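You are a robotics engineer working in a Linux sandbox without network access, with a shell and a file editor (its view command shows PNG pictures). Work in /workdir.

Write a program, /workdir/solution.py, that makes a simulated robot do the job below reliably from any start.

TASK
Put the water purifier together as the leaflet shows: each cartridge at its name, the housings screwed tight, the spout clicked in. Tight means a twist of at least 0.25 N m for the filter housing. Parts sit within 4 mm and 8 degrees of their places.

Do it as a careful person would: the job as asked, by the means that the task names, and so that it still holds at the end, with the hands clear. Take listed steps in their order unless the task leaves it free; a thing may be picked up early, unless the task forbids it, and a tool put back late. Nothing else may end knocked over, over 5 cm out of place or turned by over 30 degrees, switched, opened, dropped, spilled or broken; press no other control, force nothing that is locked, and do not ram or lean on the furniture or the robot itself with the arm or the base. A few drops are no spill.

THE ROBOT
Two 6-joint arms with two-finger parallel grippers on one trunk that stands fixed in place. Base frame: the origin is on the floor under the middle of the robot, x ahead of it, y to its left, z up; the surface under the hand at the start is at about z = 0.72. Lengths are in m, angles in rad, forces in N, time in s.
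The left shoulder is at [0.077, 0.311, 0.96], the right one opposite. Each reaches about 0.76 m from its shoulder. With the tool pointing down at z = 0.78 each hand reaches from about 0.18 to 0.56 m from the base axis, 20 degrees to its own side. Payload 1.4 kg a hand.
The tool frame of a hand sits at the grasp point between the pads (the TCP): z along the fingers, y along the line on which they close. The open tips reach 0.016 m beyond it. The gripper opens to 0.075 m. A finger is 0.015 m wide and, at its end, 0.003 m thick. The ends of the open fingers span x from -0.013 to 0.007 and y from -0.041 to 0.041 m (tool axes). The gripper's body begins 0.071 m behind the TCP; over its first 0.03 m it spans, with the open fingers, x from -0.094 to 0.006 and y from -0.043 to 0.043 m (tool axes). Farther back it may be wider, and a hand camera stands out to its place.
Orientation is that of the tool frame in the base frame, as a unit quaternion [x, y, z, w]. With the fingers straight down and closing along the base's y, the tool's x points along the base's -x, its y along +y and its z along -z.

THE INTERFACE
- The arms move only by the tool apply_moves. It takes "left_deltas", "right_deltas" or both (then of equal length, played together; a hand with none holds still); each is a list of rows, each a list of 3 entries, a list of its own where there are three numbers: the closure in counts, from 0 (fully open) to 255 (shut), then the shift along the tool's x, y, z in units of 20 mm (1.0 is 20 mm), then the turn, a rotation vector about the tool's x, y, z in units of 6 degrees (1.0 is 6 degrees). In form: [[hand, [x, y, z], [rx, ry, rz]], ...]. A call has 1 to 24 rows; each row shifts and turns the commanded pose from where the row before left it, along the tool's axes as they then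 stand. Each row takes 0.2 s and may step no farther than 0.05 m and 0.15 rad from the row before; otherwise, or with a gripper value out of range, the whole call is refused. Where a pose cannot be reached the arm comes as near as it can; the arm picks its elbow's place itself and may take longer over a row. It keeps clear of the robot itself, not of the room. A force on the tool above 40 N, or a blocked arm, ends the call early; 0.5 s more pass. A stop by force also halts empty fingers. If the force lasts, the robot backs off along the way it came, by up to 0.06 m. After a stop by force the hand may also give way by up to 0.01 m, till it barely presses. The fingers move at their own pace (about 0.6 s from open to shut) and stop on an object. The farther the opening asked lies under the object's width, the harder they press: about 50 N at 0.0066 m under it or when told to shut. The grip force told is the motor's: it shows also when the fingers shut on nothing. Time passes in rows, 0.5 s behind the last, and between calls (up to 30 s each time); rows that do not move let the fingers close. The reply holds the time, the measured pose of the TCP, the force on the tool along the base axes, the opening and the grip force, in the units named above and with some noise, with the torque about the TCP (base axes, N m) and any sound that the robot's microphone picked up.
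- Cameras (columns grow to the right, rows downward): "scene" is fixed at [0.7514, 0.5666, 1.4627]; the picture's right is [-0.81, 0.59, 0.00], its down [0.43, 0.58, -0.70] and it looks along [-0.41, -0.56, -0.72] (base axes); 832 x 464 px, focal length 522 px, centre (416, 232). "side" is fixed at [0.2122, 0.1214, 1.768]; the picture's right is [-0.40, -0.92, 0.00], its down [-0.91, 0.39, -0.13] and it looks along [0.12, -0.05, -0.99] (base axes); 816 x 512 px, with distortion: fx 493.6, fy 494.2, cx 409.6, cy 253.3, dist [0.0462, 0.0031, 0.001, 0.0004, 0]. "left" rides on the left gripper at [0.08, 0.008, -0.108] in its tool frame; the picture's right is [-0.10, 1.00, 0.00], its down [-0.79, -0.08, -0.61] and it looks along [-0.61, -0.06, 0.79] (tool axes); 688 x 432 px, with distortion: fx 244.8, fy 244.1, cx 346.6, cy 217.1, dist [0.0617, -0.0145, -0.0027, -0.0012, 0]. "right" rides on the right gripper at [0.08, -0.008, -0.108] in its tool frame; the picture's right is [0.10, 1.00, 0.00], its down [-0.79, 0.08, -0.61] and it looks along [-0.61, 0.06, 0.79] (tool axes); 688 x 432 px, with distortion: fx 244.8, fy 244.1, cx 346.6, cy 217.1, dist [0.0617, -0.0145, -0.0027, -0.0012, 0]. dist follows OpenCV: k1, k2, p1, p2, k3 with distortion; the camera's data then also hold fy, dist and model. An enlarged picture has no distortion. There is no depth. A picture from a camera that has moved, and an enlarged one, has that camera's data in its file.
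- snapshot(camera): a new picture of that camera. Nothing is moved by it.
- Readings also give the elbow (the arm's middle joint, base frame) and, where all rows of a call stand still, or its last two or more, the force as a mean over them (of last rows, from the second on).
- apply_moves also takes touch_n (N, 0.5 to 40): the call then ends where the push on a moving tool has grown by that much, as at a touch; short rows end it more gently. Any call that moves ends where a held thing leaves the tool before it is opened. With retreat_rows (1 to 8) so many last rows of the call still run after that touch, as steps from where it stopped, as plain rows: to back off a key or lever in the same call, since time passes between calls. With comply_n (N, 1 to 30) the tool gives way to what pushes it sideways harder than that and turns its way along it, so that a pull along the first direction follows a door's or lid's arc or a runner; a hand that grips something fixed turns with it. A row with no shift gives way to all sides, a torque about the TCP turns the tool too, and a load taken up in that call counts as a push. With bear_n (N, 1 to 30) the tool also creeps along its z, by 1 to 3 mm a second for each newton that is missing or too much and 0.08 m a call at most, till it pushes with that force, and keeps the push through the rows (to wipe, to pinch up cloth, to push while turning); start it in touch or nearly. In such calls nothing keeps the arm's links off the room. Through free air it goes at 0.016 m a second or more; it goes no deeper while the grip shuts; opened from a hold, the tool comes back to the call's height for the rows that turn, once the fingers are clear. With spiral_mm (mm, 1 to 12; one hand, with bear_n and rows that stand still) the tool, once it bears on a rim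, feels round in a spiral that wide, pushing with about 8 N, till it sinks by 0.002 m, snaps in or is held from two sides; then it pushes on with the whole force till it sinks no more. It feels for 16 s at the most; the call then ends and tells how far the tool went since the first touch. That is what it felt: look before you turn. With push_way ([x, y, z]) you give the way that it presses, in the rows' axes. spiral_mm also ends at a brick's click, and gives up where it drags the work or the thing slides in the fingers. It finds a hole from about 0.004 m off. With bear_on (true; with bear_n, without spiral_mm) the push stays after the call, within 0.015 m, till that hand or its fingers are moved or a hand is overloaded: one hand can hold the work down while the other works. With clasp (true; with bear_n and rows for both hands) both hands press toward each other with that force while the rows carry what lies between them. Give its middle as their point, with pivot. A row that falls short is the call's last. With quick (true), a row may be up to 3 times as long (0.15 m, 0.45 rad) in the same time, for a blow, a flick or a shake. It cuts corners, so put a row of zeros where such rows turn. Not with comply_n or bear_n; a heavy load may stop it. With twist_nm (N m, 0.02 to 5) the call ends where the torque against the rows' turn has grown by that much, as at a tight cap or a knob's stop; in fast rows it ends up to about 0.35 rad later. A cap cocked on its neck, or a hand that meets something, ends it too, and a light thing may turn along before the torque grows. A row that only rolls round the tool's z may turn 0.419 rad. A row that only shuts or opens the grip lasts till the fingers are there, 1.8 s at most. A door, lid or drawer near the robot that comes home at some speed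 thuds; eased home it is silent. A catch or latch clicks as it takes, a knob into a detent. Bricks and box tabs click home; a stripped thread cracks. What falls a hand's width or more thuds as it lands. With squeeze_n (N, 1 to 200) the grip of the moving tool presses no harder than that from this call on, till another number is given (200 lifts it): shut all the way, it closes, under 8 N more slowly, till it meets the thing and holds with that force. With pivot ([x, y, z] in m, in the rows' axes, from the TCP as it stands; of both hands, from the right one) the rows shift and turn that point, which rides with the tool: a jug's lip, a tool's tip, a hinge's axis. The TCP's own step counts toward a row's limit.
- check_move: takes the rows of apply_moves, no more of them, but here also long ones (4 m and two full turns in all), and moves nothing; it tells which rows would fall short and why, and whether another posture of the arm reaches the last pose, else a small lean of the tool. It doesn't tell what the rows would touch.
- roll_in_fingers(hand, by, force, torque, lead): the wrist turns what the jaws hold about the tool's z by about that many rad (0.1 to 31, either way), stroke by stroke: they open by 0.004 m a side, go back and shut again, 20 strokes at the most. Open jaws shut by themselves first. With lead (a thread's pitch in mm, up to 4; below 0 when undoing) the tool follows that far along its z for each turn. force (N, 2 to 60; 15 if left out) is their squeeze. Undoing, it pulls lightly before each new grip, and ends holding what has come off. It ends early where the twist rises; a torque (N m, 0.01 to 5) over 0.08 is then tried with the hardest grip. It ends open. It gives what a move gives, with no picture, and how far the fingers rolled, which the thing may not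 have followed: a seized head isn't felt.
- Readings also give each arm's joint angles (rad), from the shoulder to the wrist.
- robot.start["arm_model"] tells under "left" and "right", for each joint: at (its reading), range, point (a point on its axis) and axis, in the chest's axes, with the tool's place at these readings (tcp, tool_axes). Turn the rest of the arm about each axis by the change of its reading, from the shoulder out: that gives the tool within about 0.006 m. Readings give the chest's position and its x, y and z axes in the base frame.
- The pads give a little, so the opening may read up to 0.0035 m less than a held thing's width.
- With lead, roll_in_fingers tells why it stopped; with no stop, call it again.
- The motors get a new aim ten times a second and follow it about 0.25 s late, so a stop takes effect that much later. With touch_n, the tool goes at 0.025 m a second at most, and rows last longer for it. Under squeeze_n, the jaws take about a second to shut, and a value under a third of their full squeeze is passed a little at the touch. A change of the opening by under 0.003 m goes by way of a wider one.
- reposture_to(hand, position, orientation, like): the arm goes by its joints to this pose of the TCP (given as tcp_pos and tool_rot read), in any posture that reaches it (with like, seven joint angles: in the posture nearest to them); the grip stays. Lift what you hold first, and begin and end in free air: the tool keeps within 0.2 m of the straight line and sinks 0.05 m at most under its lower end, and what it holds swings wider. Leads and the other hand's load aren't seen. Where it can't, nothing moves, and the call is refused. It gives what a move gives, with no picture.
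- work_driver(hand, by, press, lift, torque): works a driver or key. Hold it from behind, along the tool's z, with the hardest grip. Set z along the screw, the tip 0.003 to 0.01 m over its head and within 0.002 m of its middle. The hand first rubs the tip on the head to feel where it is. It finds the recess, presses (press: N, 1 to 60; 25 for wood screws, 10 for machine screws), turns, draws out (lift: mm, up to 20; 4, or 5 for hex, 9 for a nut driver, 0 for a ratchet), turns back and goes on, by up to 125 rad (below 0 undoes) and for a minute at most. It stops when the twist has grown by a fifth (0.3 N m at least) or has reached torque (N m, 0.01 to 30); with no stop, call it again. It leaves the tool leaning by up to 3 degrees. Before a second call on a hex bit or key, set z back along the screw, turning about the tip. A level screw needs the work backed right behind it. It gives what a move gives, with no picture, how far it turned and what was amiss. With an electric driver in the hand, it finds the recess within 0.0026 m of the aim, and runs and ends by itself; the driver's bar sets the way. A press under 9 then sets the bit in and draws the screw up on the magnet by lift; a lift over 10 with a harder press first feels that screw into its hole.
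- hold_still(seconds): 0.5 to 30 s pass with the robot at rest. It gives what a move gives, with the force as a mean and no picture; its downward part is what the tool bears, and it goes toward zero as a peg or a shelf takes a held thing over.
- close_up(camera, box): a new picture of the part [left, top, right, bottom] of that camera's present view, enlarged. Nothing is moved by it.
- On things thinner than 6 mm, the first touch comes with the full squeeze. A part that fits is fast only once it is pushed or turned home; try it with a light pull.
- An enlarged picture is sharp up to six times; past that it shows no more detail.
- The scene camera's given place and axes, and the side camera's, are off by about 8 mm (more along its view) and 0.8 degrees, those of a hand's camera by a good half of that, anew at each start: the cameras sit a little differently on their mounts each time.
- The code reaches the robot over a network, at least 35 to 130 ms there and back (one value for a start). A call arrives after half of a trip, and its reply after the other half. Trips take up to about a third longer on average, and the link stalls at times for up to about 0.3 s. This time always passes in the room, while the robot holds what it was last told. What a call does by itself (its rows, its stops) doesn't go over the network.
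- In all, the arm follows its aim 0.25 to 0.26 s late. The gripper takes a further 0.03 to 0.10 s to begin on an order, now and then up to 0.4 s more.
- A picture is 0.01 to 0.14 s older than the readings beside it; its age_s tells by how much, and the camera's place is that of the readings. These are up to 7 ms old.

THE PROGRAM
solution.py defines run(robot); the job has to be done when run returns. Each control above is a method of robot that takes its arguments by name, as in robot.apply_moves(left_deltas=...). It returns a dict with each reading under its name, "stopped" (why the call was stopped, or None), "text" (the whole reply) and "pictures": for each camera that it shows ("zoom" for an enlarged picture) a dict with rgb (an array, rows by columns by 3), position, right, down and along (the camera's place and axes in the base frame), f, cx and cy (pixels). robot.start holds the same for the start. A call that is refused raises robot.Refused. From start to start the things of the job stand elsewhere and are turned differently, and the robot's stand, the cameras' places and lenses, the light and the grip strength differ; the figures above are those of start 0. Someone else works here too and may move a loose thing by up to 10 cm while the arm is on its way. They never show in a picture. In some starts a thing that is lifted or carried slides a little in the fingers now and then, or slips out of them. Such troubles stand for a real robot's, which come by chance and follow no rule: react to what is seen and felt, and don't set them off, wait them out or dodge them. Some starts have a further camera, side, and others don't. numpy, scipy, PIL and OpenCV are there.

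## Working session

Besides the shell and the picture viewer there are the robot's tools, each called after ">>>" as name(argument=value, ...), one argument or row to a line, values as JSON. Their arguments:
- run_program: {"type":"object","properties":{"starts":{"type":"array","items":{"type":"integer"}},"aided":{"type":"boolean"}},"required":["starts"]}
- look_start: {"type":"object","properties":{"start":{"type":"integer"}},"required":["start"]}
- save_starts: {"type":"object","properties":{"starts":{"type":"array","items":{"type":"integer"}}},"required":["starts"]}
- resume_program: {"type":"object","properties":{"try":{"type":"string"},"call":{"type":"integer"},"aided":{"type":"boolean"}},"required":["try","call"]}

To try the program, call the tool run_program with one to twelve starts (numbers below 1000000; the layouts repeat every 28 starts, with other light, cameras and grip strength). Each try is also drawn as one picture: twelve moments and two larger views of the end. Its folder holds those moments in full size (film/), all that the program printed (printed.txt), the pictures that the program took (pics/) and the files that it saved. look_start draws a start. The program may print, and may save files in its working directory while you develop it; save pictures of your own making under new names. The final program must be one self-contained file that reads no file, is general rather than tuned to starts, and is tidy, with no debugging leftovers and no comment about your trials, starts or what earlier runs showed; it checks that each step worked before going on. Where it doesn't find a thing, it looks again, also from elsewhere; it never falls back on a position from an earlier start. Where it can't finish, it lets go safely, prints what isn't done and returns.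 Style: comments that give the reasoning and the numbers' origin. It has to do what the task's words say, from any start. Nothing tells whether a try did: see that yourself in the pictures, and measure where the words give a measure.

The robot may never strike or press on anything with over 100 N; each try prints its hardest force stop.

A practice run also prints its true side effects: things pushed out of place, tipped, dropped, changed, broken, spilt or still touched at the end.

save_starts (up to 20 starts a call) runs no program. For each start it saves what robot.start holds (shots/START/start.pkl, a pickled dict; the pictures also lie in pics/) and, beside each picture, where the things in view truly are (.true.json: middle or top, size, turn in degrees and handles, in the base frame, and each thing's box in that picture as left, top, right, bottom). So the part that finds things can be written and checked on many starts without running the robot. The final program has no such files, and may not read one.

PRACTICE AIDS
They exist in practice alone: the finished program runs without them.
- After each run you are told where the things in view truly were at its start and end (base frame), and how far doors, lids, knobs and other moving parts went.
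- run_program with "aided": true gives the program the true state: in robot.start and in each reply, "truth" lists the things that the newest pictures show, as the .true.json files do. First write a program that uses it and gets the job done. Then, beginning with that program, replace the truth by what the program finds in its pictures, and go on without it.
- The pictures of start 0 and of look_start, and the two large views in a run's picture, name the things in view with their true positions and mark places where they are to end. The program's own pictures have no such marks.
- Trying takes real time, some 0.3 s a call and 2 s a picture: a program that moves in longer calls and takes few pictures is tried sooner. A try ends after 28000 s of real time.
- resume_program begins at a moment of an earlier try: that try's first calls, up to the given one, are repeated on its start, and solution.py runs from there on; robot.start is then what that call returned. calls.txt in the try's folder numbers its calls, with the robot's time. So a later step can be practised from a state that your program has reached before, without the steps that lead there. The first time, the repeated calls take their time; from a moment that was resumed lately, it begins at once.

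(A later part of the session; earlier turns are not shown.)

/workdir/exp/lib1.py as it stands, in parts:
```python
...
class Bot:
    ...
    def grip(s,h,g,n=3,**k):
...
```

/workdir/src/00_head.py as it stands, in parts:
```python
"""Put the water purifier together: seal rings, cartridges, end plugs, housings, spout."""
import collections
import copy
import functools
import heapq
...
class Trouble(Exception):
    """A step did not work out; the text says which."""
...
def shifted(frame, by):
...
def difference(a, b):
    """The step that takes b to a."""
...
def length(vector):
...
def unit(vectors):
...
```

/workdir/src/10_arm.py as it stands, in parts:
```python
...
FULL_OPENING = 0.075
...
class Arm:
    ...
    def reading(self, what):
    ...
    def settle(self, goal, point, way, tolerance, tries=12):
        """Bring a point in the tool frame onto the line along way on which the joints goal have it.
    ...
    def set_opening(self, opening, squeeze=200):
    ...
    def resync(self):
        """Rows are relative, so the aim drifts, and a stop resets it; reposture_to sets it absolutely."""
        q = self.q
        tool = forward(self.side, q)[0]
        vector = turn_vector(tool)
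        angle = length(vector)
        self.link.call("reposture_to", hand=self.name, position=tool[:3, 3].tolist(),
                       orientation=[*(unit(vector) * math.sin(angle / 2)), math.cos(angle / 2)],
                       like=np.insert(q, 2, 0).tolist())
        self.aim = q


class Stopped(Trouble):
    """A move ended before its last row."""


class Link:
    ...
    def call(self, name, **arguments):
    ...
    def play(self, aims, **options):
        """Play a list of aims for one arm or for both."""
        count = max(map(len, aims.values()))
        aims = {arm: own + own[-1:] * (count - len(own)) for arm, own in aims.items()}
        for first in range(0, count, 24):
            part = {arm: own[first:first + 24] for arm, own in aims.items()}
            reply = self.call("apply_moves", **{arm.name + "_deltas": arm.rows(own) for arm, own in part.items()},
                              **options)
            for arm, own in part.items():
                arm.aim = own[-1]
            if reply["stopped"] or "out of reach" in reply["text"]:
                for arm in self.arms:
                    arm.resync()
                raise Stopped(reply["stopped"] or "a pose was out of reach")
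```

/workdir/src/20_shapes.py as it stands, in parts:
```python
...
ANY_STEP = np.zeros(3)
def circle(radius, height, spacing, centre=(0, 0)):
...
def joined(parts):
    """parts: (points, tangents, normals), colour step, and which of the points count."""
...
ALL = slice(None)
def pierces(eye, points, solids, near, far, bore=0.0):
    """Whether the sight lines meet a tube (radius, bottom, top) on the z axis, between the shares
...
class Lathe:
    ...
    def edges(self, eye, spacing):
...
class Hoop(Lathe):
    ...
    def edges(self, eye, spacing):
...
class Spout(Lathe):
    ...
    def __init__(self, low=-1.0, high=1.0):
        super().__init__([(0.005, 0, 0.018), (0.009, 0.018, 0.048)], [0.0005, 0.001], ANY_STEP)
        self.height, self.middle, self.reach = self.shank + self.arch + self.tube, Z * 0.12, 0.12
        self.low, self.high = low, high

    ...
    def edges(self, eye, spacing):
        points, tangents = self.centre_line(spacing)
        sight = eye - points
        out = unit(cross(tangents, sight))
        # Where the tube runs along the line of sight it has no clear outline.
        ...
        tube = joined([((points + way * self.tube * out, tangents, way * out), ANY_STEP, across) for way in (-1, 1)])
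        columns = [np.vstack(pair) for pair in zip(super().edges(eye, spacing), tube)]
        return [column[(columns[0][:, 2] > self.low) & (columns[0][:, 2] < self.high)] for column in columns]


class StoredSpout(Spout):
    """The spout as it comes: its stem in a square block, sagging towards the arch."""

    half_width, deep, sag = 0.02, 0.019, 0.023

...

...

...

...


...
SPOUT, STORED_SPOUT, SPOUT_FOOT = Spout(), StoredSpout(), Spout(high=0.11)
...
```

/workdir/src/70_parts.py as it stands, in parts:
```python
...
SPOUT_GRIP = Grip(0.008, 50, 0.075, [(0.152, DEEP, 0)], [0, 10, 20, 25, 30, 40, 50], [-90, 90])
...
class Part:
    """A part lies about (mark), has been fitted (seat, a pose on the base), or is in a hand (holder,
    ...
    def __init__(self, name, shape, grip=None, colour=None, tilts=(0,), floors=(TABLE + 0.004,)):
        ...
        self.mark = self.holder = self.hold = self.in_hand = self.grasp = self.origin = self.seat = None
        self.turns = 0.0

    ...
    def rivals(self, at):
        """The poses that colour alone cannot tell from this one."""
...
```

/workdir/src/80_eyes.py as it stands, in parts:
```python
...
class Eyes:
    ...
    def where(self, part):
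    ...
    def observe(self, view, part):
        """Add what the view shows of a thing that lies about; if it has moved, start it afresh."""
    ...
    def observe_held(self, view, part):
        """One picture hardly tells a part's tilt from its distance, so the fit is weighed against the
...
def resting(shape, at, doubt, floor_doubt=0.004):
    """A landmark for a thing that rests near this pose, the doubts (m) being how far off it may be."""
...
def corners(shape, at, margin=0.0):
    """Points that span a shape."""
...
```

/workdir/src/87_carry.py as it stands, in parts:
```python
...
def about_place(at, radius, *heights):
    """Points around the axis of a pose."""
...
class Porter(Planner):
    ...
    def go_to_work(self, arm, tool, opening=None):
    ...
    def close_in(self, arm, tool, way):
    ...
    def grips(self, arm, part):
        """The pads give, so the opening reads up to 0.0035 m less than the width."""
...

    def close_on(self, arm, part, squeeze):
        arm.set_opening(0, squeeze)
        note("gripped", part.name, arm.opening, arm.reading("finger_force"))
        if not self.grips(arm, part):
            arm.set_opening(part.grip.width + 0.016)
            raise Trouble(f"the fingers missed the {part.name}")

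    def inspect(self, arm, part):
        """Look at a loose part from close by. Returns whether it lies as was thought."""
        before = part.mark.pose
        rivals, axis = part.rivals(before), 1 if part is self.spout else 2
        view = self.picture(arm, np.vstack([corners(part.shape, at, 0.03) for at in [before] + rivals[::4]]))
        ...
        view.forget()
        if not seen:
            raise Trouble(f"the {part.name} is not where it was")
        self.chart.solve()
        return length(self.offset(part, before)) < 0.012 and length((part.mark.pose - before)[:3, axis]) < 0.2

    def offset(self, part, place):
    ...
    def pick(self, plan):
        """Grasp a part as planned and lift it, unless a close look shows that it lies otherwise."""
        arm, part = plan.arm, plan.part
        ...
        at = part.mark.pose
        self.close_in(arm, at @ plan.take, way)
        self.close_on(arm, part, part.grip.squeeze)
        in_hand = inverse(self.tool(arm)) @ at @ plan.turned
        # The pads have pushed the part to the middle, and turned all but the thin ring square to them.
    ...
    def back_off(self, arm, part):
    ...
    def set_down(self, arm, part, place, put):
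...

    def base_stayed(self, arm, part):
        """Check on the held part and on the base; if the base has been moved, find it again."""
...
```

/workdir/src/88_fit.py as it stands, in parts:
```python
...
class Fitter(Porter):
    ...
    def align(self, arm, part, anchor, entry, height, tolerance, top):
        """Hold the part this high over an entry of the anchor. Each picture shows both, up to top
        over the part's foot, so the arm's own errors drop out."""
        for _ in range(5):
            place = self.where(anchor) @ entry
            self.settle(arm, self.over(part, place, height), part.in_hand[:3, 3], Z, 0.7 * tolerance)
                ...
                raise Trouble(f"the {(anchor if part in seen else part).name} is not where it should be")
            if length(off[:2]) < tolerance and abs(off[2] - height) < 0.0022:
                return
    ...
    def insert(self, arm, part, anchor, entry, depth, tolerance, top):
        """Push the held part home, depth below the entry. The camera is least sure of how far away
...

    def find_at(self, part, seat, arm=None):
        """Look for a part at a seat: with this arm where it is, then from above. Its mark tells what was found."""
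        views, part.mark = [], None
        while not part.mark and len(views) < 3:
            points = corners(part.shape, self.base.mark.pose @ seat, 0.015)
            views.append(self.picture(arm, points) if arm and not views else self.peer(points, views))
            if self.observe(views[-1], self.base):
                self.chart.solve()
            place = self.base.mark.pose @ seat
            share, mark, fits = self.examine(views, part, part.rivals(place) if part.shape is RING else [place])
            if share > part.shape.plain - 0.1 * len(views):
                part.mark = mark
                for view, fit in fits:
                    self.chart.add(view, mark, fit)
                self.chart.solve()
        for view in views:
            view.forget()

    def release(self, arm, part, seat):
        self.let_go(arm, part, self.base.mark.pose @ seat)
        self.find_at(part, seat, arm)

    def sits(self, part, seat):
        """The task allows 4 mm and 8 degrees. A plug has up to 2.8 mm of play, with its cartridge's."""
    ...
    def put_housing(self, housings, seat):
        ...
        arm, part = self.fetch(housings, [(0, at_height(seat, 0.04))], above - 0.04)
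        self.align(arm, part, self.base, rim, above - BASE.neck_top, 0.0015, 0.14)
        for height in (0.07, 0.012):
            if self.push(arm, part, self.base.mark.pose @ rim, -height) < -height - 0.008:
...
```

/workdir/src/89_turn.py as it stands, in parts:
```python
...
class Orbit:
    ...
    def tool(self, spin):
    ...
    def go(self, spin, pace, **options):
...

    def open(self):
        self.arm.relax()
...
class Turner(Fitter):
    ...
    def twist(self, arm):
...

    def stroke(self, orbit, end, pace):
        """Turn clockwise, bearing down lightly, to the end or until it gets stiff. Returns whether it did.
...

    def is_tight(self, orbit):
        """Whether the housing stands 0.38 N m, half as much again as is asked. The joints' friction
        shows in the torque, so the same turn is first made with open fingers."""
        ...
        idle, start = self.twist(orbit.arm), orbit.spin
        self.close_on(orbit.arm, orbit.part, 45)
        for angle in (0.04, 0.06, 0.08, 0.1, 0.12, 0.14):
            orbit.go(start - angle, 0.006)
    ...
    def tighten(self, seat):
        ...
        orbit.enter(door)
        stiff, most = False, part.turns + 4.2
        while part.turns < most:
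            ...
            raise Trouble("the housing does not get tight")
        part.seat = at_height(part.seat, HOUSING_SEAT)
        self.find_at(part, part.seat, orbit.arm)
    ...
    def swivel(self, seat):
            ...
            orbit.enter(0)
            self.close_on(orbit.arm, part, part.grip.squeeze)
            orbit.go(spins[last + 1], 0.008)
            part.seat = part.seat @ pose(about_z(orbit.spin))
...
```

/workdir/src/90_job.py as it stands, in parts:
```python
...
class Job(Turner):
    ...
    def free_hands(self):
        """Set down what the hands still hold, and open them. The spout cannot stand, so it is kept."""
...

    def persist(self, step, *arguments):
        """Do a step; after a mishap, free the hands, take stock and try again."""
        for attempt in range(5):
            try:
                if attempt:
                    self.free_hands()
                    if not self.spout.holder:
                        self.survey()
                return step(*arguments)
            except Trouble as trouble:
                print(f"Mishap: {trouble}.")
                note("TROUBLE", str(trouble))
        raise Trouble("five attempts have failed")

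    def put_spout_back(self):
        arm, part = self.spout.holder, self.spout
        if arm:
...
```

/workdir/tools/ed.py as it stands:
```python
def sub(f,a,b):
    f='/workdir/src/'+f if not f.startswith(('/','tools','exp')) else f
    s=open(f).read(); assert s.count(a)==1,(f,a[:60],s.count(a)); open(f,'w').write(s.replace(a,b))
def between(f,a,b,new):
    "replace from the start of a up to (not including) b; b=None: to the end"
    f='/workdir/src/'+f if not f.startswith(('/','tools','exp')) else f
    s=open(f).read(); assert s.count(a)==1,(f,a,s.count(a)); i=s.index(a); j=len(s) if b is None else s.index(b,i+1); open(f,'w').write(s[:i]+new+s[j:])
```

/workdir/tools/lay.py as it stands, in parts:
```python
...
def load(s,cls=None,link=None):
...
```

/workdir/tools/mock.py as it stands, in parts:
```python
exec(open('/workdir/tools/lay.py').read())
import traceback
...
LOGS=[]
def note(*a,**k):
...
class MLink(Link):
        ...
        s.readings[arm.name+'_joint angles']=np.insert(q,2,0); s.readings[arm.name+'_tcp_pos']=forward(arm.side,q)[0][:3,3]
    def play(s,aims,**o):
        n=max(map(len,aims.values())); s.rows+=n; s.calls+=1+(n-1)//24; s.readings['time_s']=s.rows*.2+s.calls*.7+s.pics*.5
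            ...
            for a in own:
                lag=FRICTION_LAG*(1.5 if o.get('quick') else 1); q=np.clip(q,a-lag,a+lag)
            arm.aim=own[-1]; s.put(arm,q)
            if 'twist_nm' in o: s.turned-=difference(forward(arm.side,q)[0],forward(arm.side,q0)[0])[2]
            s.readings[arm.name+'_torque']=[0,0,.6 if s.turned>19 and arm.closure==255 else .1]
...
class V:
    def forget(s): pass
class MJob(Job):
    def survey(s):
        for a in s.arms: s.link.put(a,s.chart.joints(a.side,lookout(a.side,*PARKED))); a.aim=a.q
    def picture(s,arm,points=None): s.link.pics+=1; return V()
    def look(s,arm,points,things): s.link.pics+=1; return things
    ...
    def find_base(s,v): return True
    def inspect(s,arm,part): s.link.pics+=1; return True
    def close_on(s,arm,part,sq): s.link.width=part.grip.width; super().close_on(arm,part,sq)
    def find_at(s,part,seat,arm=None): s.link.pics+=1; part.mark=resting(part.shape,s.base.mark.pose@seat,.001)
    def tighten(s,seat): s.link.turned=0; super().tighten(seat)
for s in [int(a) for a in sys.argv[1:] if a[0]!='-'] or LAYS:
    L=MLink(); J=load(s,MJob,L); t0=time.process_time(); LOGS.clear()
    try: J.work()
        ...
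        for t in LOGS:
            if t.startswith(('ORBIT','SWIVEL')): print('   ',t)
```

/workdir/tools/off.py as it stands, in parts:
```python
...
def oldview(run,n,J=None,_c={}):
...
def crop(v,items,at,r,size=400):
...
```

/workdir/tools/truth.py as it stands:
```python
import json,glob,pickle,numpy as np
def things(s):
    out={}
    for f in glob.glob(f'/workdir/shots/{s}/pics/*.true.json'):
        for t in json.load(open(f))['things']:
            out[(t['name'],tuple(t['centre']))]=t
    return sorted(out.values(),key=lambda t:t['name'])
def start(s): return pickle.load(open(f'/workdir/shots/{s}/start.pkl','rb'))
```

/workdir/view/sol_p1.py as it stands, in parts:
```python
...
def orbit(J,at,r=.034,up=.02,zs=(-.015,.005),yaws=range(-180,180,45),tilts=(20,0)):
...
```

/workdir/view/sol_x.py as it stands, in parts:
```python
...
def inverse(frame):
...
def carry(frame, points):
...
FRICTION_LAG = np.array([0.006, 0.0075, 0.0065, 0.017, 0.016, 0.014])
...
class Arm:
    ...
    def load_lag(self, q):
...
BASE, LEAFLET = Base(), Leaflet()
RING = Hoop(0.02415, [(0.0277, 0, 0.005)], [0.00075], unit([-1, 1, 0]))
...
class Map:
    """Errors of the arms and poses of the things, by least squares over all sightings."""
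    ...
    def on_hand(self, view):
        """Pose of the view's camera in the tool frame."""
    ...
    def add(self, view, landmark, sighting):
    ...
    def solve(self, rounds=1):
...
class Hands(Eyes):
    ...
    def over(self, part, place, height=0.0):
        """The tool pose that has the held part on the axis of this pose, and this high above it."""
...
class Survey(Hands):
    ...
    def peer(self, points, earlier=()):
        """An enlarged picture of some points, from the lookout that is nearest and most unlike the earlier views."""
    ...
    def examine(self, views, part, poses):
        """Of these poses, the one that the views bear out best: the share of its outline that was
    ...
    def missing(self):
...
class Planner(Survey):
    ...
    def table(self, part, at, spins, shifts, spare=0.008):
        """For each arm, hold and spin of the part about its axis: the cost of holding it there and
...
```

```bash
cd /workdir; for s in 0 5 6 11; do echo "== $s"; awk '/=====/{step=$0} /observe base None|held .* None/{print substr(step,1,46) " | " substr($0,1,40)}' runs/026_start$s/notes.txt | awk -F'|' '{k=$1; a[k]=a[k] $2 ";"; if(!(k in o)){o[k]=++n; K[n]=k}} END{for(i=1;i<=n;i++) print K[i] substr(a[K[i]],1,200)}'; done
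```

```text
== 0
184 ===== fit the sediment cartridge at neck 1  209 observe base None;
209 ===== fit the end plug at neck 3 334.5  254 observe base None; 254 observe base None; 254 observe base None; 283 observe base None;
321 ===== fit the end plug at neck 2 540.8  348 observe base None; 348 observe base None; 348 observe base None; 371 observe base None; 371 observe base None; 371 observe base None; 394 observe base None; 429 observe base None; 429 observe bas
== 5
  53 observe base None; 53 observe base None;
143 ===== fit the sediment cartridge at neck 1  182 observe base None;
182 ===== fit the carbon cartridge at neck 2 3  215 observe base None;
215 ===== fit the mineral cartridge at neck 3   238 observe base None;
295 ===== fit the end plug at neck 2 478.7  426 observe base None; 426 observe base None; 455 observe base None; 455 observe base None;
526 ===== fit the housing at neck 1 976.7  552 observe base None;
615 ===== fit the housing at neck 2 1219  707 observe base None; 707 observe base None; 707 observe base None;
1412 ===== click the spout in 2620  1431 observe base None; 1439 observe base None; 1447 observe base None; 1455 observe base None; 1463 observe base None; 1471 observe base None; 1479 observe base None; 1487 observe base None; 1495 ob
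== 6
52 ===== fit the seal ring at neck 2 113.8  78 observe base None; 78 observe base None;
161 ===== fit the carbon cartridge at neck 2 3  188 observe base None;
188 ===== fit the sediment cartridge at neck 1  213 observe base None;
269 ===== fit the end plug at neck 1 470.6  290 observe base None;
416 ===== fit the housing at neck 2 824.9  465 observe base None;
550 ===== fit the housing at neck 1 1136  564 observe base None; 572 observe base None; 580 observe base None; 588 observe base None; 596 observe base None; 604 observe base None; 612 observe base None; 620 observe base None; 628 observe bas
== 11
  42 observe base None; 42 observe base None; 42 observe base None; 65 observe base None;
162 ===== fit the carbon cartridge at neck 2 3  187 observe base None;
270 ===== fit the end plug at neck 2 464.3  294 observe base None; 294 observe base None; 294 observe base None; 320 observe base None; 320 observe base None; 320 observe base None; 346 observe base None; 368 observe base None; 368 observe bas
```

```bash
cd /workdir; export OMP_NUM_THREADS=1; python3 - <<'EOF'
import sys; sys.path.insert(0,'/workdir/tools')
from ed import *
sub('00_head.py','import collections\n','import collections\nimport contextlib\n')
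f='10_arm.py'
between(f,'''        self.link.call("reposture_to"''','\n\nclass Stopped','''        with contextlib.suppress(Trouble):
            self.link.call("reposture_to", hand=self.name, position=tool[:3, 3].tolist(),
                           orientation=[*(unit(vector) * math.sin(angle / 2)), math.cos(angle / 2)],
                           like=np.insert(q, 2, 0).tolist())
            self.aim = q
''')
sub(f,'''                for arm in self.arms:
                    arm.resync()
''','''                for arm in self.arms:
                    arm.aim = arm.q
                    arm.resync()
''')
f='87_carry.py'
between(f,'    def close_on(','\n    def inspect','''    def close_on(self, arm, part, squeeze):
        """Returns whether the fingers have the part; if not, they open again."""
        arm.set_opening(0, squeeze)
        note("gripped", part.name, arm.opening, arm.reading("finger_force"))
        if self.grips(arm, part):
            return True
        # Too wide, they have met a flange or a board under the place; too narrow, they were above it.
        part.trim = np.clip(part.trim + math.copysign(0.0015, arm.opening - part.grip.width), -0.003, 0.003)
        arm.set_opening(min(max(arm.opening, part.grip.width) + 0.012, FULL_OPENING))
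        return False
''')
sub('70_parts.py','self.turns = 0.0','self.turns = self.trim = 0.0')
sub(f,'''        if not seen:
            raise Trouble(f"the {part.name} is not where it was")''','''        if not seen:
            part.mark = None
            raise Trouble(f"the {part.name} is not where it was")''')
sub(f,'''        """Grasp a part as planned and lift it, unless a close look shows that it lies otherwise."""''','''        """Grasp a part as planned and lift it, unless it lies otherwise or the fingers miss it."""''')
sub(f,'''        self.close_in(arm, at @ plan.take, way)
        self.close_on(arm, part, part.grip.squeeze)
''','''        self.close_in(arm, shifted(at @ plan.take, Z * part.trim), way)
        if not self.close_on(arm, part, part.grip.squeeze):
            self.shunned += self.tried
            part.mark = resting(part.shape, at, 0.005)
            self.back_off(arm, part)
            return
''')
between(f,'    def base_stayed',None,'''    def base_moved(self, arm):
        """Check on the base: from where the hand is, and if it does not show there, from above."""
        before, views = self.base.mark.pose, []
        seen = self.look(arm, None, [self.base])
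        while not seen and len(views) < 2:
            views.append(self.peer(about_place(before, 0.2, 0), views))
            seen = self.find_base(views[-1:])
        for view in views:
            view.forget()
        if not seen:
            raise Trouble("the base is not where it was")
        step = difference(self.base.mark.pose, before)
        return length(step[3:]) > 0.015 or length(step[:3]) > 0.1

    def check_held(self, arm, part):
        top = min(part.shape.height, 0.1)
        for margin in (0.012, 0.035):
            if self.look(arm, about_place(self.where(part), part.shape.radius + margin, -margin, top + margin), [part]):
                return
        raise Trouble(f"the {part.name} has slipped in the fingers")

    def fetch(self, parts, seats, rise):
        """Get one of these like parts into a hand, by rise over one of the seats, which are pairs of
        an extra cost and a pose on the base. Returns the arm and the part."""
        for _ in range(10):
            held = [part for part in parts if part.holder]
            goals = [(extra, self.base.mark.pose @ seat) for extra, seat in seats]
            plan = self.plan(held or parts, goals, rise)
            arm, part, hover = plan.arm, plan.part, shifted(plan.put, Z * rise)
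            if not held:
                self.pick(plan)
            if part.holder and not plan.to_goal:
                self.set_down(arm, part, plan.place, plan.put)
            elif part.holder:
                self.go_to_work(arm, hover)
                if not self.base_moved(arm):
                    if length((self.tool(arm) - hover)[:3, 3]) > 0.025:
                        self.go_to_work(arm, hover)
                    self.check_held(arm, part)
                    return arm, part
        raise Trouble(f"the {parts[0].name} does not get to its place")
''')
f='88_fit.py'
between(f,'''        for _ in range(5):
            place = self.where(anchor) @ entry''','''            if length(off[:2]) < tolerance''','''        for _ in range(8):
            place = self.where(anchor) @ entry
            self.settle(arm, self.over(part, place, height), part.in_hand[:3, 3], Z, 0.7 * tolerance)
            seen = self.look(arm, about_place(place, 0.034, -0.005, height + top), [part, anchor])
            if anchor not in seen and not self.look(arm, None, [anchor]):
                raise Trouble(f"the {anchor.name} is not where it was")
            off = self.offset(part, self.where(anchor) @ entry)
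            note("ALIGN", part.name, off * 1e3, np.degrees(self.where(part)[:2, 2]), len(seen))
''')
between(f,'    def find_at(','\n    def release','''    def find_at(self, part, seat, arm=None):
        """Look for a part at a seat: with this arm where it is, then from above until the part is
        seen to sit there. Its mark tells what was found."""
        views, part.mark = [], None
        while len(views) < 3 and not (part.mark and self.sits(part, seat)):
            points = corners(part.shape, self.base.mark.pose @ seat, 0.015)
            view = self.picture(arm, points) if arm and not views else self.peer(points, views)
            views.append(view)
            if self.observe(view, self.base):
                self.chart.solve()
            place = self.base.mark.pose @ seat
            if part.mark:
                self.observe(view, part)
            else:
                share, mark, fits = self.examine([view], part, part.rivals(place) if part.shape is RING else [place])
                if share > part.shape.plain - 0.06 - 0.04 * len(views):
                    part.mark = mark
                    self.chart.add(view, mark, fits[0][1])
            self.chart.solve()
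            view.forget()
''')
sub(f,'''        self.align(arm, part, self.base, rim, above - BASE.neck_top, 0.0015, 0.14)
''','''        self.settle(arm, self.over(part, self.base.mark.pose @ rim, above - BASE.neck_top), part.in_hand[:3, 3], Z, 0.001)
        self.check_held(arm, part)
        self.settle(arm, self.over(part, self.base.mark.pose @ rim, above - BASE.neck_top), part.in_hand[:3, 3], Z, 0.001)
''')
f='89_turn.py'
between(f,'    def stroke(','\n    def is_tight','''    def stroke(self, orbit, end):
        """Turn clockwise, bearing down lightly, to the end or until it gets stiff. Returns whether it did.

        A squeeze of 30 N lets the pads slip at about 0.55 N m, before the base spins on the table.
        """
        part, spin, stiff = orbit.part, orbit.spin, False
        orbit.close(30)
        while spin > end + 0.03 and not stiff:
            # The thread has three turns; near their end the twist is felt after each short step.
            step = min(np.clip((2.9 - part.turns) * 2 * math.pi, 0.2, 1.35), spin - end)
            spin, part.turns = spin - step, part.turns + step / (2 * math.pi)
            orbit.go(spin, 0.02, force=-3 * Z, rest=1)
            note("turn", math.degrees(orbit.spin), np.array(orbit.arm.reading("torque")), np.array(orbit.arm.reading("wrist_force")), orbit.arm.opening)
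            # A free housing reads up to 0.16 N m.
            stiff = self.twist(orbit.arm) > 0.28
        orbit.open()
        return stiff
''')
sub(f,'        self.close_on(orbit.arm, orbit.part, 45)\n','        orbit.close(45)\n')
sub(f,'            self.close_on(orbit.arm, part, part.grip.squeeze)\n','            orbit.close(part.grip.squeeze)\n')
sub(f,'''    def open(self):''','''    def close(self, squeeze):
        if not self.job.close_on(self.arm, self.part, squeeze):
            raise Trouble(f"the fingers missed the {self.part.name}")

    def open(self):''')
between(f,'''        stiff, most = False''','''        part.seat = at_height''','''        stiff, tight, most = False, False, part.turns + 4.2
        while not tight and part.turns < most:
            orbit.go(start, 0.02)
            tight = (stiff or part.turns > 3.25) and self.is_tight(orbit)
            if not tight:
                self.look(orbit.arm, None, [self.base])
                stiff = self.stroke(orbit, end)
                note("STROKE", part.turns * 360, stiff)
        orbit.go(door, 0.02)
        self.back_off(orbit.arm, part)
        if not tight:
            raise Trouble("the housing does not get tight")
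''')
f='90_job.py'
between(f,'    def persist(','\n    def put_spout_back','''    def persist(self, step, *arguments):
        """Do a step; after a mishap, free the hands, take stock if need be, and try it another way."""
        self.tried, self.shunned = [], []
        for attempt in range(5):
            try:
                if attempt:
                    self.free_hands()
                    if (self.missing() or attempt > 1) and not self.spout.holder:
                        self.survey()
                return step(*arguments)
            except Trouble as trouble:
                print(f"Mishap: {trouble}.")
                note("TROUBLE", str(trouble))
                self.shunned += self.tried
        raise Trouble("five attempts have failed")
''')
f='tools/mock.py'
sub(f,"if 'twist_nm' in o: s.turned","if arm.closure==255 and s.J.tightening: s.turned")
sub(f,"    def play(s,aims,**o):","    def call(s,name,**k): s.calls+=1\n    def play(s,aims,**o):")
sub(f,"super().close_on(arm,part,sq)","return super().close_on(arm,part,sq)")
sub(f,"s.link.turned=0; super().tighten(seat)","s.link.turned=0; s.tightening=True; super().tighten(seat); s.tightening=False")
sub(f,"class MJob(Job):\n","class MJob(Job):\n    tightening=False\n")
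sub(f,"t0=time.process_time(); LOGS","L.J=J; t0=time.process_time(); LOGS")
sub(f,"if t.startswith(('ORBIT','SWIVEL')): print('   ',t)","if t.startswith(('SWIVEL','TROUBLE')): print('   ',t)\n        P=[t.split() for t in LOGS if t.startswith('PLAN')]; print('    plans',len(P),'max cost',sorted((float(next(w for w in p if w[0].isdigit())),p[1]) for p in P)[-3:],'brush',[p[-1] for p in P if p[-1]!='0'],'orbits',[t.split()[-1] for t in LOGS if t.startswith('ORBIT')])")
EOF
cat tools/lay.py; (python3 tools/mock.py 0 1 2 3 4 5 6 > /tmp/m1.txt 2>&1 &) ; timeout 560 python3 tools/mock.py 7 8 9 10 11 12 13 > /tmp/m2.txt 2>&1; cat /tmp/m1.txt /tmp/m2.txt | cut -c1-220
```

```text
exec(open('/workdir/tools/off.py').read())
import time
def load(s,cls=None,link=None):
    "a job that has surveyed cached layout s; what the replay got wrong is taken from the truth"
    c=pickle.load(open(f'/workdir/view/lay_{s}.pkl','rb')); st=dict(pickle.load(open('/workdir/shots/0/start.pkl','rb')))
    J=(cls or Planner)(link or Link(types.SimpleNamespace(start=st,log=[]))); T=things(s%28)
    J.base.mark=resting(BASE,c['base'],.001); J.fixtures=c['fixtures']; J.bare=c['bare']; J.chart.errors=c['errors']
    b=[t for t in T if 'base' in t['name']][0]; G=c['base']@inverse(upright(*b['centre'][:2],TABLE,np.radians(b['yaw'])))
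    used=[]
    for rnd in (0,1):
      for p,at in zip(J.parts,c['parts']):
        if p.mark: continue
        own=[t for t in T if p.name in t['name'] and 'board' not in t['name'] and t not in used]
        if rnd==0:
            if at is None or p is J.spout: continue
            m=carry(inverse(G)@at,p.shape.middle); t=min(own,key=lambda t:length(m-t['centre']))
            if length(m-t['centre'])<.015 and abs(np.degrees(np.arccos(min(1,at[2,2])))-t['tilt'])<10: p.mark=resting(p.shape,at,.002); used.append(t)
        else:
            t=own[0]; used.append(t); yaw=np.radians(t['yaw']); cc=np.array(t['centre'])
            if p is J.spout: at=shifted(STORED_SPOUT.stance(0,yaw,0),(cc+about_z(yaw)@Y*.0235)*[1,1,0])
            elif t['tilt']<10: at=upright(cc[0],cc[1],t['foot_top_z'][0])
            else: at=shifted(p.shape.stance(np.radians(p.tilts[1]),yaw,TABLE),cc*[1,1,0])
            p.mark=resting(p.shape,G@at,.002)
    return J
LAYS=[0,1,30,3,4,5,6,35,8,9,38,11,40]
Mishap: the seal ring does not come to rest over its place.
Mishap: the seal ring does not come to rest over its place.
Mishap: the seal ring does not come to rest over its place.
Mishap: the seal ring does not come to rest over its place.
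Mishap: the seal ring does not come to rest over its place.
Mishap: the mineral cartridge does not come to rest over its place.
The purifier is put together.
0 cpu 91 time 2512 rows 7753 calls 1253 pics 168
    TROUBLE the seal ring does not come to rest over its place
    TROUBLE the seal ring does not come to rest over its place
    TROUBLE the seal ring does not come to rest over its place
    TROUBLE the seal ring does not come to rest over its place
    TROUBLE the seal ring does not come to rest over its place
    TROUBLE the mineral cartridge does not come to rest over its place
    SWIVEL left 8 29.97
    plans 25 max cost [(2.653, 'seal'), (2.766, 'seal'), (3.569, 'seal')] brush ['0.004', '0.004', '0.004', '0.004', '0.008', '0.008', '0.008', '0.008'] orbits ['0.8087', '0.8686', '0.8699']
Mishap: the seal ring does not come to rest over its place.
Mishap: the seal ring does not come to rest over its place.
Mishap: the seal ring does not come to rest over its place.
Mishap: the seal ring does not come to rest over its place.
Mishap: the seal ring does not come to rest over its place.
Giving up: five attempts have failed.
Not done: fit the seal ring at neck 2; fit the seal ring at neck 1; fit the mineral cartridge at neck 3; fit the carbon cartridge at neck 2; fit the sediment cartridge at neck 1; fit the end plug at neck 3; fit the end p
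1 cpu 44 time 1176 rows 3416 calls 657 pics 65
    TROUBLE the seal ring does not come to rest over its place
    TROUBLE the seal ring does not come to rest over its place
    TROUBLE the seal ring does not come to rest over its place
    TROUBLE the seal ring does not come to rest over its place
    TROUBLE the seal ring does not come to rest over its place
    plans 11 max cost [(2.638, 'seal'), (2.744, 'seal'), (2.758, 'seal')] brush ['0.004', '0.004', '0.008', '0.008', '0.008'] orbits []
Mishap: the seal ring does not come to rest over its place.
Mishap: the housing does not go over its cartridge.
Mishap: the housing does not come to rest over its place.
Mishap: the housing does not go over its cartridge.
Mishap: the housing does not go over its cartridge.
Mishap: the housing does not go over its cartridge.
Giving up: five attempts have failed.
Not done: fit the housing at neck 1; tighten the housing at neck 1; fit the housing at neck 2; tighten the housing at neck 2; fit the housing at neck 3; tighten the housing at neck 3; click the spout in; turn the spout t
2 cpu 82 time 1399 rows 3989 calls 789 pics 97
    TROUBLE the seal ring does not come to rest over its place
    TROUBLE the housing does not go over its cartridge
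    TROUBLE the housing does not come to rest over its place
    TROUBLE the housing does not go over its cartridge
    TROUBLE the housing does not go over its cartridge
    TROUBLE the housing does not go over its cartridge
    plans 21 max cost [(1.956, 'seal'), (2.199, 'seal'), (2.667, 'carbon')] brush ['0.004', '0.004'] orbits []
Mishap: the seal ring does not come to rest over its place.
Mishap: the seal ring does not come to rest over its place.
Mishap: no hand can take the seal ring to its place.
Mishap: no hand can take the seal ring to its place.
Mishap: no hand can take the seal ring to its place.
Mishap: no hand can take the seal ring to its place.
Mishap: no hand can take the seal ring to its place.
Giving up: five attempts have failed.
Not done: fit the seal ring at neck 3; fit the sediment cartridge at neck 1; fit the carbon cartridge at neck 2; fit the mineral cartridge at neck 3; fit the end plug at neck 1; fit the end plug at neck 2; fit the end pl
3 cpu 20 time 542 rows 1593 calls 295 pics 34
Mishap: the seal ring does not come to rest over its place.
Mishap: the seal ring does not come to rest over its place.
Mishap: the seal ring does not come to rest over its place.
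Mishap: the seal ring does not come to rest over its place.
Mishap: the housing does not go over its cartridge.
Mishap: the housing does not go over its cartridge.
The purifier is put together.
7 cpu 97 time 2231 rows 6634 calls 1177 pics 161
    TROUBLE the seal ring does not come to rest over its place
    TROUBLE the seal ring does not come to rest over its place
    TROUBLE the seal ring does not come to rest over its place
    TROUBLE the seal ring does not come to rest over its place
    TROUBLE the housing does not go over its cartridge
    TROUBLE the housing does not go over its cartridge
    plans 25 max cost [(2.537, 'mineral'), (2.582, 'seal'), (3.033, 'seal')] brush ['0.004', '0.004', '0.004', '0.004', '0.008', '0.008', '0.004'] orbits ['0.842', '0.9387', '0.8748']
Mishap: the seal ring does not come to rest over its place.
Mishap: the seal ring does not come to rest over its place.
Mishap: the seal ring does not come to rest over its place.
Mishap: the seal ring does not come to rest over its place.
Mishap: the seal ring does not come to rest over its place.
Giving up: five attempts have failed.
Not done: fit the seal ring at neck 3; fit the seal ring at neck 2; fit the seal ring at neck 1; fit the mineral cartridge at neck 3; fit the carbon cartridge at neck 2; fit the sediment cartridge at neck 1; fit the end 
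8 cpu 42 time 1128 rows 3259 calls 637 pics 60
    TROUBLE the seal ring does not come to rest over its place
    TROUBLE the seal ring does not come to rest over its place
    TROUBLE the seal ring does not come to rest over its place
    TROUBLE the seal ring does not come to rest over its place
    TROUBLE the seal ring does not come to rest over its place
    plans 10 max cost [(2.635, 'seal'), (3.072, 'seal'), (3.207, 'seal')] brush ['0.004', '0.004', '0.004', '0.004', '0.008'] orbits []
Mishap: the seal ring does not come to rest over its place.
Mishap: the seal ring does not come to rest over its place.
Mishap: the seal ring does not come to rest over its place.
Mishap: the seal ring does not come to rest over its place.
Mishap: no hand can take the seal ring to its place.
Mishap: no hand can take the seal ring to its place.
Mishap: no hand can take the seal ring to its place.
Mishap: no hand can take the seal ring to its place.
Mishap: no hand can take the seal ring to its place.
Giving up: five attempts have failed.
Not done: fit the seal ring at neck 2; fit the seal ring at neck 3; fit the sediment cartridge at neck 1; fit the carbon cartridge at neck 2; fit the mineral cartridge at neck 3; fit the end plug at neck 1; fit the end p
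9 cpu 38 time 979 rows 2873 calls 540 pics 53
    TROUBLE the seal ring does not come to rest over its place
    TROUBLE the seal ring does not come to rest over its place
    TROUBLE the seal ring does not come to rest over its place
    TROUBLE the seal ring does not come to rest over its place
    TROUBLE no hand can take the seal ring to its place
    TROUBLE no hand can take the seal ring to its place
    TROUBLE no hand can take the seal ring to its place
    TROUBLE no hand can take the seal ring to its place
    TROUBLE no hand can take the seal ring to its place
    plans 9 max cost [(2.856, 'seal'), (3.011, 'seal'), (3.344, 'seal')] brush ['0.004', '0.004', '0.008', '0.008'] orbits []
Mishap: the seal ring does not come to rest over its place.
Mishap: the seal ring does not come to rest over its place.
Mishap: the seal ring does not come to rest over its place.
Mishap: no hand can take the seal ring to its place.
Mishap: no hand can take the seal ring to its place.
Mishap: no hand can take the seal ring to its place.
Mishap: no hand can take the seal ring to its place.
Mishap: no hand can take the seal ring to its place.
Giving up: five attempts have failed.
Not done: fit the seal ring at neck 1; fit the mineral cartridge at neck 3; fit the carbon cartridge at neck 2; fit the sediment cartridge at neck 1; fit the end plug at neck 3; fit the end plug at neck 2; fit the end pl
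10 cpu 33 time 727 rows 2075 calls 413 pics 46
    TROUBLE the seal ring does not come to rest over its place
    TROUBLE the seal ring does not come to rest over its place
    TROUBLE the seal ring does not come to rest over its place
    TROUBLE no hand can take the seal ring to its place
    TROUBLE no hand can take the seal ring to its place
    TROUBLE no hand can take the seal ring to its place
    TROUBLE no hand can take the seal ring to its place
    TROUBLE no hand can take the seal ring to its place
    plans 8 max cost [(1.999, 'seal'), (2.022, 'seal'), (3.188, 'seal')] brush ['0.004', '0.004', '0.004', '0.008', '0.008'] orbits []
Mishap: the seal ring does not come to rest over its place.
Mishap: the seal ring does not come to rest over its place.
Mishap: the seal ring does not come to rest over its place.
Mishap: the seal ring does not come to rest over its place.
Mishap: no hand can take the seal ring to its place.
Mishap: no hand can take the seal ring to its place.
Mishap: no hand can take the seal ring to its place.
Mishap: no hand can take the seal ring to its place.
Giving up: five attempts have failed.
Not done: fit the seal ring at neck 2; fit the seal ring at neck 3; fit the sediment cartridge at neck 1; fit the carbon cartridge at neck 2; fit the mineral cartridge at neck 3; fit the end plug at neck 1; fit the end p
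11 cpu 35 time 938 rows 2711 calls 527 pics 53
    TROUBLE the seal ring does not come to rest over its place
    TROUBLE the seal ring does not come to rest over its place
    TROUBLE the seal ring does not come to rest over its place
    TROUBLE the seal ring does not come to rest over its place
    TROUBLE no hand can take the seal ring to its place
    TROUBLE no hand can take the seal ring to its place
    TROUBLE no hand can take the seal ring to its place
    TROUBLE no hand can take the seal ring to its place
    plans 9 max cost [(2.226, 'seal'), (2.577, 'seal'), (3.463, 'seal')] brush ['0.004', '0.004', '0.004', '0.008', '0.008'] orbits []
Traceback (most recent call last):
  File "/workdir/tools/mock.py", line 41, in <module>
    L=MLink(); J=load(s,MJob,L); L.J=J; t0=time.process_time(); LOGS.clear()
                 ~~~~^^^^^^^^^^
  File "<string>", line 5, in load
FileNotFoundError: [Errno 2] No such file or directory: '/workdir/view/lay_12.pkl'
```

```bash
cd /workdir; export OMP_NUM_THREADS=1; pkill -f mock.py; python3 - <<'EOF'
import sys; sys.path.insert(0,'/workdir/tools')
from ed import *
f='tools/mock.py'
sub(f,"lag=FRICTION_LAG*(1.5 if o.get('quick') else 1)","lag=(FRICTION_LAG+arm.load_lag(q))*(1.5 if o.get('quick') else 1)")
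EOF
(python3 tools/mock.py 0 1 30 3 4 5 6 > /tmp/m1.txt 2>&1 &) ; timeout 560 python3 tools/mock.py 35 8 9 38 11 40 > /tmp/m2.txt 2>&1; sleep 45; cat /tmp/m1.txt /tmp/m2.txt | grep -v "^Mishap\|^The pur" | cut -c1-200 | uniq -c
```

```text
      1 0 cpu 33 time 1006 rows 3467 calls 381 pics 91
      1     SWIVEL left 8 30
      1     plans 13 max cost [(0.6434, 'end'), (1.005, 'end'), (1.119, 'spout')] brush [] orbits ['0.8087', '0.8686', '0.8699']
      1 1 cpu 61 time 1073 rows 3691 calls 410 pics 95
      1     plans 16 max cost [(2.201, 'housing'), (2.52, 'mineral'), (5.835, 'housing')] brush [] orbits ['0.7739', '0.8553', '1.042']
      1 30 cpu 37 time 1016 rows 3464 calls 394 pics 94
      1     SWIVEL left 5 -59.9
      1     plans 13 max cost [(0.8378, 'housing'), (1.904, 'spout'), (2.579, 'carbon')] brush [] orbits ['1.499', '1.024', '0.8818']
      1 3 cpu 62 time 1088 rows 3664 calls 434 pics 102
      1     SWIVEL left 5 -75.02
      1     plans 15 max cost [(1.774, 'spout'), (1.994, 'housing'), (4.507, 'housing')] brush [] orbits ['2.119', '1.503', '0.9484']
      1 4 cpu 44 time 1011 rows 3448 calls 393 pics 93
      1     plans 15 max cost [(1.177, 'mineral'), (2.113, 'end'), (2.271, 'housing')] brush [] orbits ['0.9807', '0.8761', '0.8437']
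      1 5 cpu 32 time 998 rows 3414 calls 384 pics 93
      1     SWIVEL left 2 105
      1     plans 13 max cost [(0.6909, 'carbon'), (0.7888, 'housing'), (2.552, 'spout')] brush [] orbits ['1.422', '0.9828', '0.8812']
      1 6 cpu 41 time 991 rows 3373 calls 386 pics 93
      1     plans 14 max cost [(0.8122, 'housing'), (0.8195, 'housing'), (1.827, 'housing')] brush [] orbits ['1.367', '1.059', '0.8838']
      1 35 cpu 39 time 998 rows 3435 calls 381 pics 89
      1     plans 13 max cost [(0.6392, 'housing'), (0.7934, 'end'), (2.572, 'mineral')] brush [] orbits ['0.8433', '0.9193', '0.8679']
      1 8 cpu 52 time 1027 rows 3520 calls 395 pics 93
      1     plans 15 max cost [(0.6745, 'housing'), (3.022, 'housing'), (3.583, 'housing')] brush [] orbits ['0.8807', '0.8732', '0.843']
      1 9 cpu 29 time 1033 rows 3507 calls 405 pics 96
      1     SWIVEL left 9 -45
      1     plans 13 max cost [(1.078, 'housing'), (1.41, 'spout'), (1.698, 'sediment')] brush [] orbits ['1.927', '1.136', '0.8881']
      1 38 cpu 55 time 1075 rows 3648 calls 424 pics 97
      1     SWIVEL right 13 15
      1     plans 16 max cost [(2.371, 'mineral'), (2.406, 'housing'), (5.827, 'housing')] brush [] orbits ['0.9832', '0.8968', '0.8667']
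      1 11 cpu 37 time 1036 rows 3577 calls 391 pics 93
      1     plans 15 max cost [(1.405, 'mineral'), (2.208, 'end'), (3.073, 'end')] brush [] orbits ['0.8622', '0.8727', '0.843']
      1 40 cpu 79 time 1098 rows 3695 calls 440 pics 102
      1     plans 17 max cost [(2.32, 'mineral'), (2.819, 'sediment'), (5.049, 'housing')] brush [] orbits ['1.802', '1.3', '0.972']
```

```bash
cd /workdir; export OMP_NUM_THREADS=1; grep -n "spout" runs/026_start6/notes.txt | sed -n 1,200p | grep -v "observe\|examine" | cut -c1-170 | tail -14; grep -n "spout" runs/026_start5/notes.txt | grep -v "observe\|examine" | cut -c1-170 | sed -n '2,8p'; python3 - <<'EOF'
exec(open('/workdir/tools/off.py').read())
ims=[]
for run,ns in (('026_start6',(847,857,859)),('026_start5',(1431,1455,1543))):
    for n in ns:
        v=oldview(run,n); print(run,n,v.f,v.size); ims.append(v.rgb[...,::-1])
cv2.imwrite('view/a.png',np.vstack([np.hstack(ims[k:k+2]) for k in (0,2,4)]))
EOF
```

```text
1238:829 PLAN spout 0.3664 right 20 True [ 0.487 -0.055  0.752] 1 0
1248:844 gripped spout 0.0078 45.9
1250:847 held spout (0.82 81 [ -6.5 -14.    6.8  -1.2   0.1   2. ])
1254:857 held spout (0.8 111 [   3.9 -124.8    5.3   -7.7    0.3   13.5])
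1257:857 ALIGN spout [12.6  2.3 -6.6] [-7.2 -0.2] 2
1259:857 PLAN spout 0.245 right 20 True [ 0.487 -0.055  0.752] 1 0
1261:859 held spout (0.79 75 [-1.1 23.1  0.3  2.  -0.  -2. ])
1265:859 PLAN spout 0.2452 right 20 True [ 0.487 -0.055  0.752] 1 0
1267:861 held spout (0.76 72 [-2.8  7.1  0.7  0.2  0.1 -1. ])
1271:861 PLAN spout 0.2452 right 20 True [ 0.487 -0.055  0.752] 1 0
1273:863 held spout (0.77 72 [ -49.5 -242.4  -61.9  -46.     6.     3.3])
1277:863 PLAN spout 0.2454 right 20 True [ 0.487 -0.055  0.753] 1 0
1279:865 held spout (0.76 63 [-5.1 48.2 -0.9 -2.8 -0.2 -3.4])
1285:867 PUSH spout 0.001 [-1.1  1.6 -8.6] [ 0.2 -0.8  1.5]
664:360 candidate spout (1.239 1.239 1.237 1.211)
920:433 candidate spout (1.201 1.012 0.9348 0.9305)
1547:707 candidate spout (1.192 0.9834 0.9666 0.9601)
2101:1412 ===== click the spout in 2620
2102:1412 PLAN spout 2.378 right 25 True [0.287 0.094 0.753] 1 0
2112:1427 gripped spout 0.006 56.8
2114:1431 held spout (0.91 84 [  0.8 -26.2   1.   -0.6   0.2   2.5])
026_start6 847 286.7 [688 433]
026_start6 857 575.2 [688 433]
026_start6 859 286.7 [688 433]
026_start5 1431 286.7 [688 433]
026_start5 1455 286.7 [688 433]
026_start5 1543 286.7 [688 433]
```

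View /workdir/view/a.png

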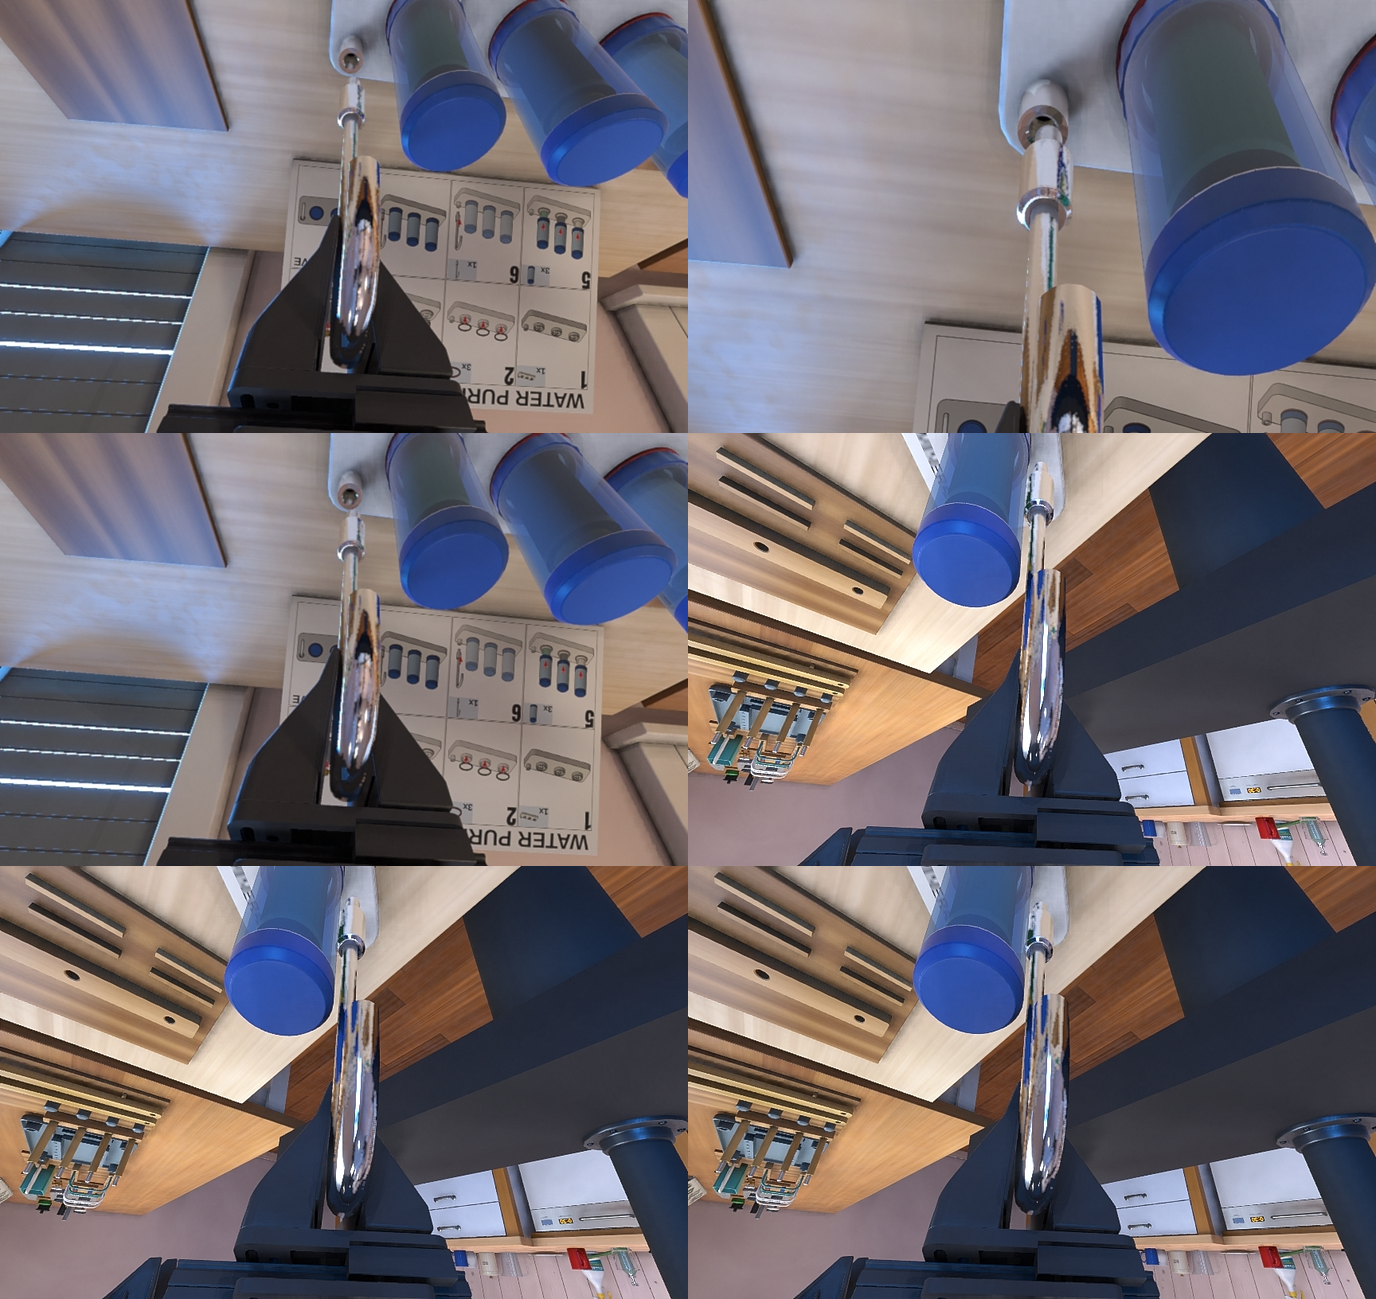

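```bash
cd /workdir; export OMP_NUM_THREADS=1; python3 - <<'EOF'
import sys; sys.path.insert(0,'/workdir/tools')
from ed import *
f='20_shapes.py'
between(f,'''        columns = [np.vstack(pair) for pair in zip(super().edges(eye, spacing), tube)]''','\n\nclass StoredSpout','''        # The chamfer on top of the sleeve is its plainest feature.
        radius, _, top = self.solids[-1]
        collar = joined([(circle(radius - inset, top - 0.0015 + inset, spacing * 0.6), ANY_STEP, ALL) for inset in (0, 0.0015)])
        columns = [np.vstack(three) for three in zip(super().edges(eye, spacing), collar, tube)]
        points, to_tail = columns[0], Y * 2 * self.arch
        keep = (points[:, 2] > self.low) & (points[:, 2] < self.high)
        keep &= ~pierces(eye, points, [(self.tube + 0.0005, top + 0.004, self.shank)], 0, 0.96)
        keep &= ~pierces(eye + to_tail, points + to_tail, [(self.tube + 0.001, self.shank - self.tail - 0.003, self.shank + 0.01)], 0, 0.8)
        return [column[keep] for column in columns]
''')
sub(f,'[0.0005, 0.001], ANY_STEP)','[0.0005, 0.0015], ANY_STEP)')
EOF
cat > tools/b2.py <<'EOF'
exec(open('/workdir/tools/off.py').read())
class E(Eyes):
    def __init__(s): s.chart=Map(); s.chart.fingers={1:1}
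    def screens(s,*a): return []
ims=[]
for run,n0,ns in (('026_start6',847,(847,857,863)),('026_start5',1431,(1431,1455,1543))):
    F=pickle.load(open(f'runs/{run}/fits.pkl','rb')); at0=next(f[2] for f in F if f[0]==n0 and 'held' in f[1])
    e=E(); p=Part('spout',SPOUT_FOOT,SPOUT_GRIP)
    for n in ns:
        v=oldview(run,n); p.grasp=p.in_hand=e.chart.on_hand(v)@at0
        e.observe_held(v,p); at=inverse(e.chart.on_hand(v))@p.in_hand
        ims.append(crop(v,[(p.shape,at)],carry(at,Z*.05),.035,460))
cv2.imwrite('view/a.png',np.vstack([np.hstack(ims[k:k+3]) for k in (0,3)]))
EOF
python3 tools/b2.py
```

```text
0 held spout (0.87 130 1.4 [-2.   7.7  1.8 -0.   0.2 -0.2])
0 held spout (0.7 178 1.6 [ 1.2 16.1 -1.   0.4  0.2 -0.7])
0 held spout (0.85 129 1.7 [-2.9 14.8  2.6  0.5  0.2 -1. ])
0 held spout (0.83 123 1.9 [ 1.1 17.6 -1.6 -0.  -0.  -1.6])
0 held spout (0.88 130 2.4 [-1.4  8.4  1.2 -1.2  0.3  0.1])
0 held spout (0.87 125 2.3 [ -7.3 -23.4   7.   -4.5   1.1   2.8])
```

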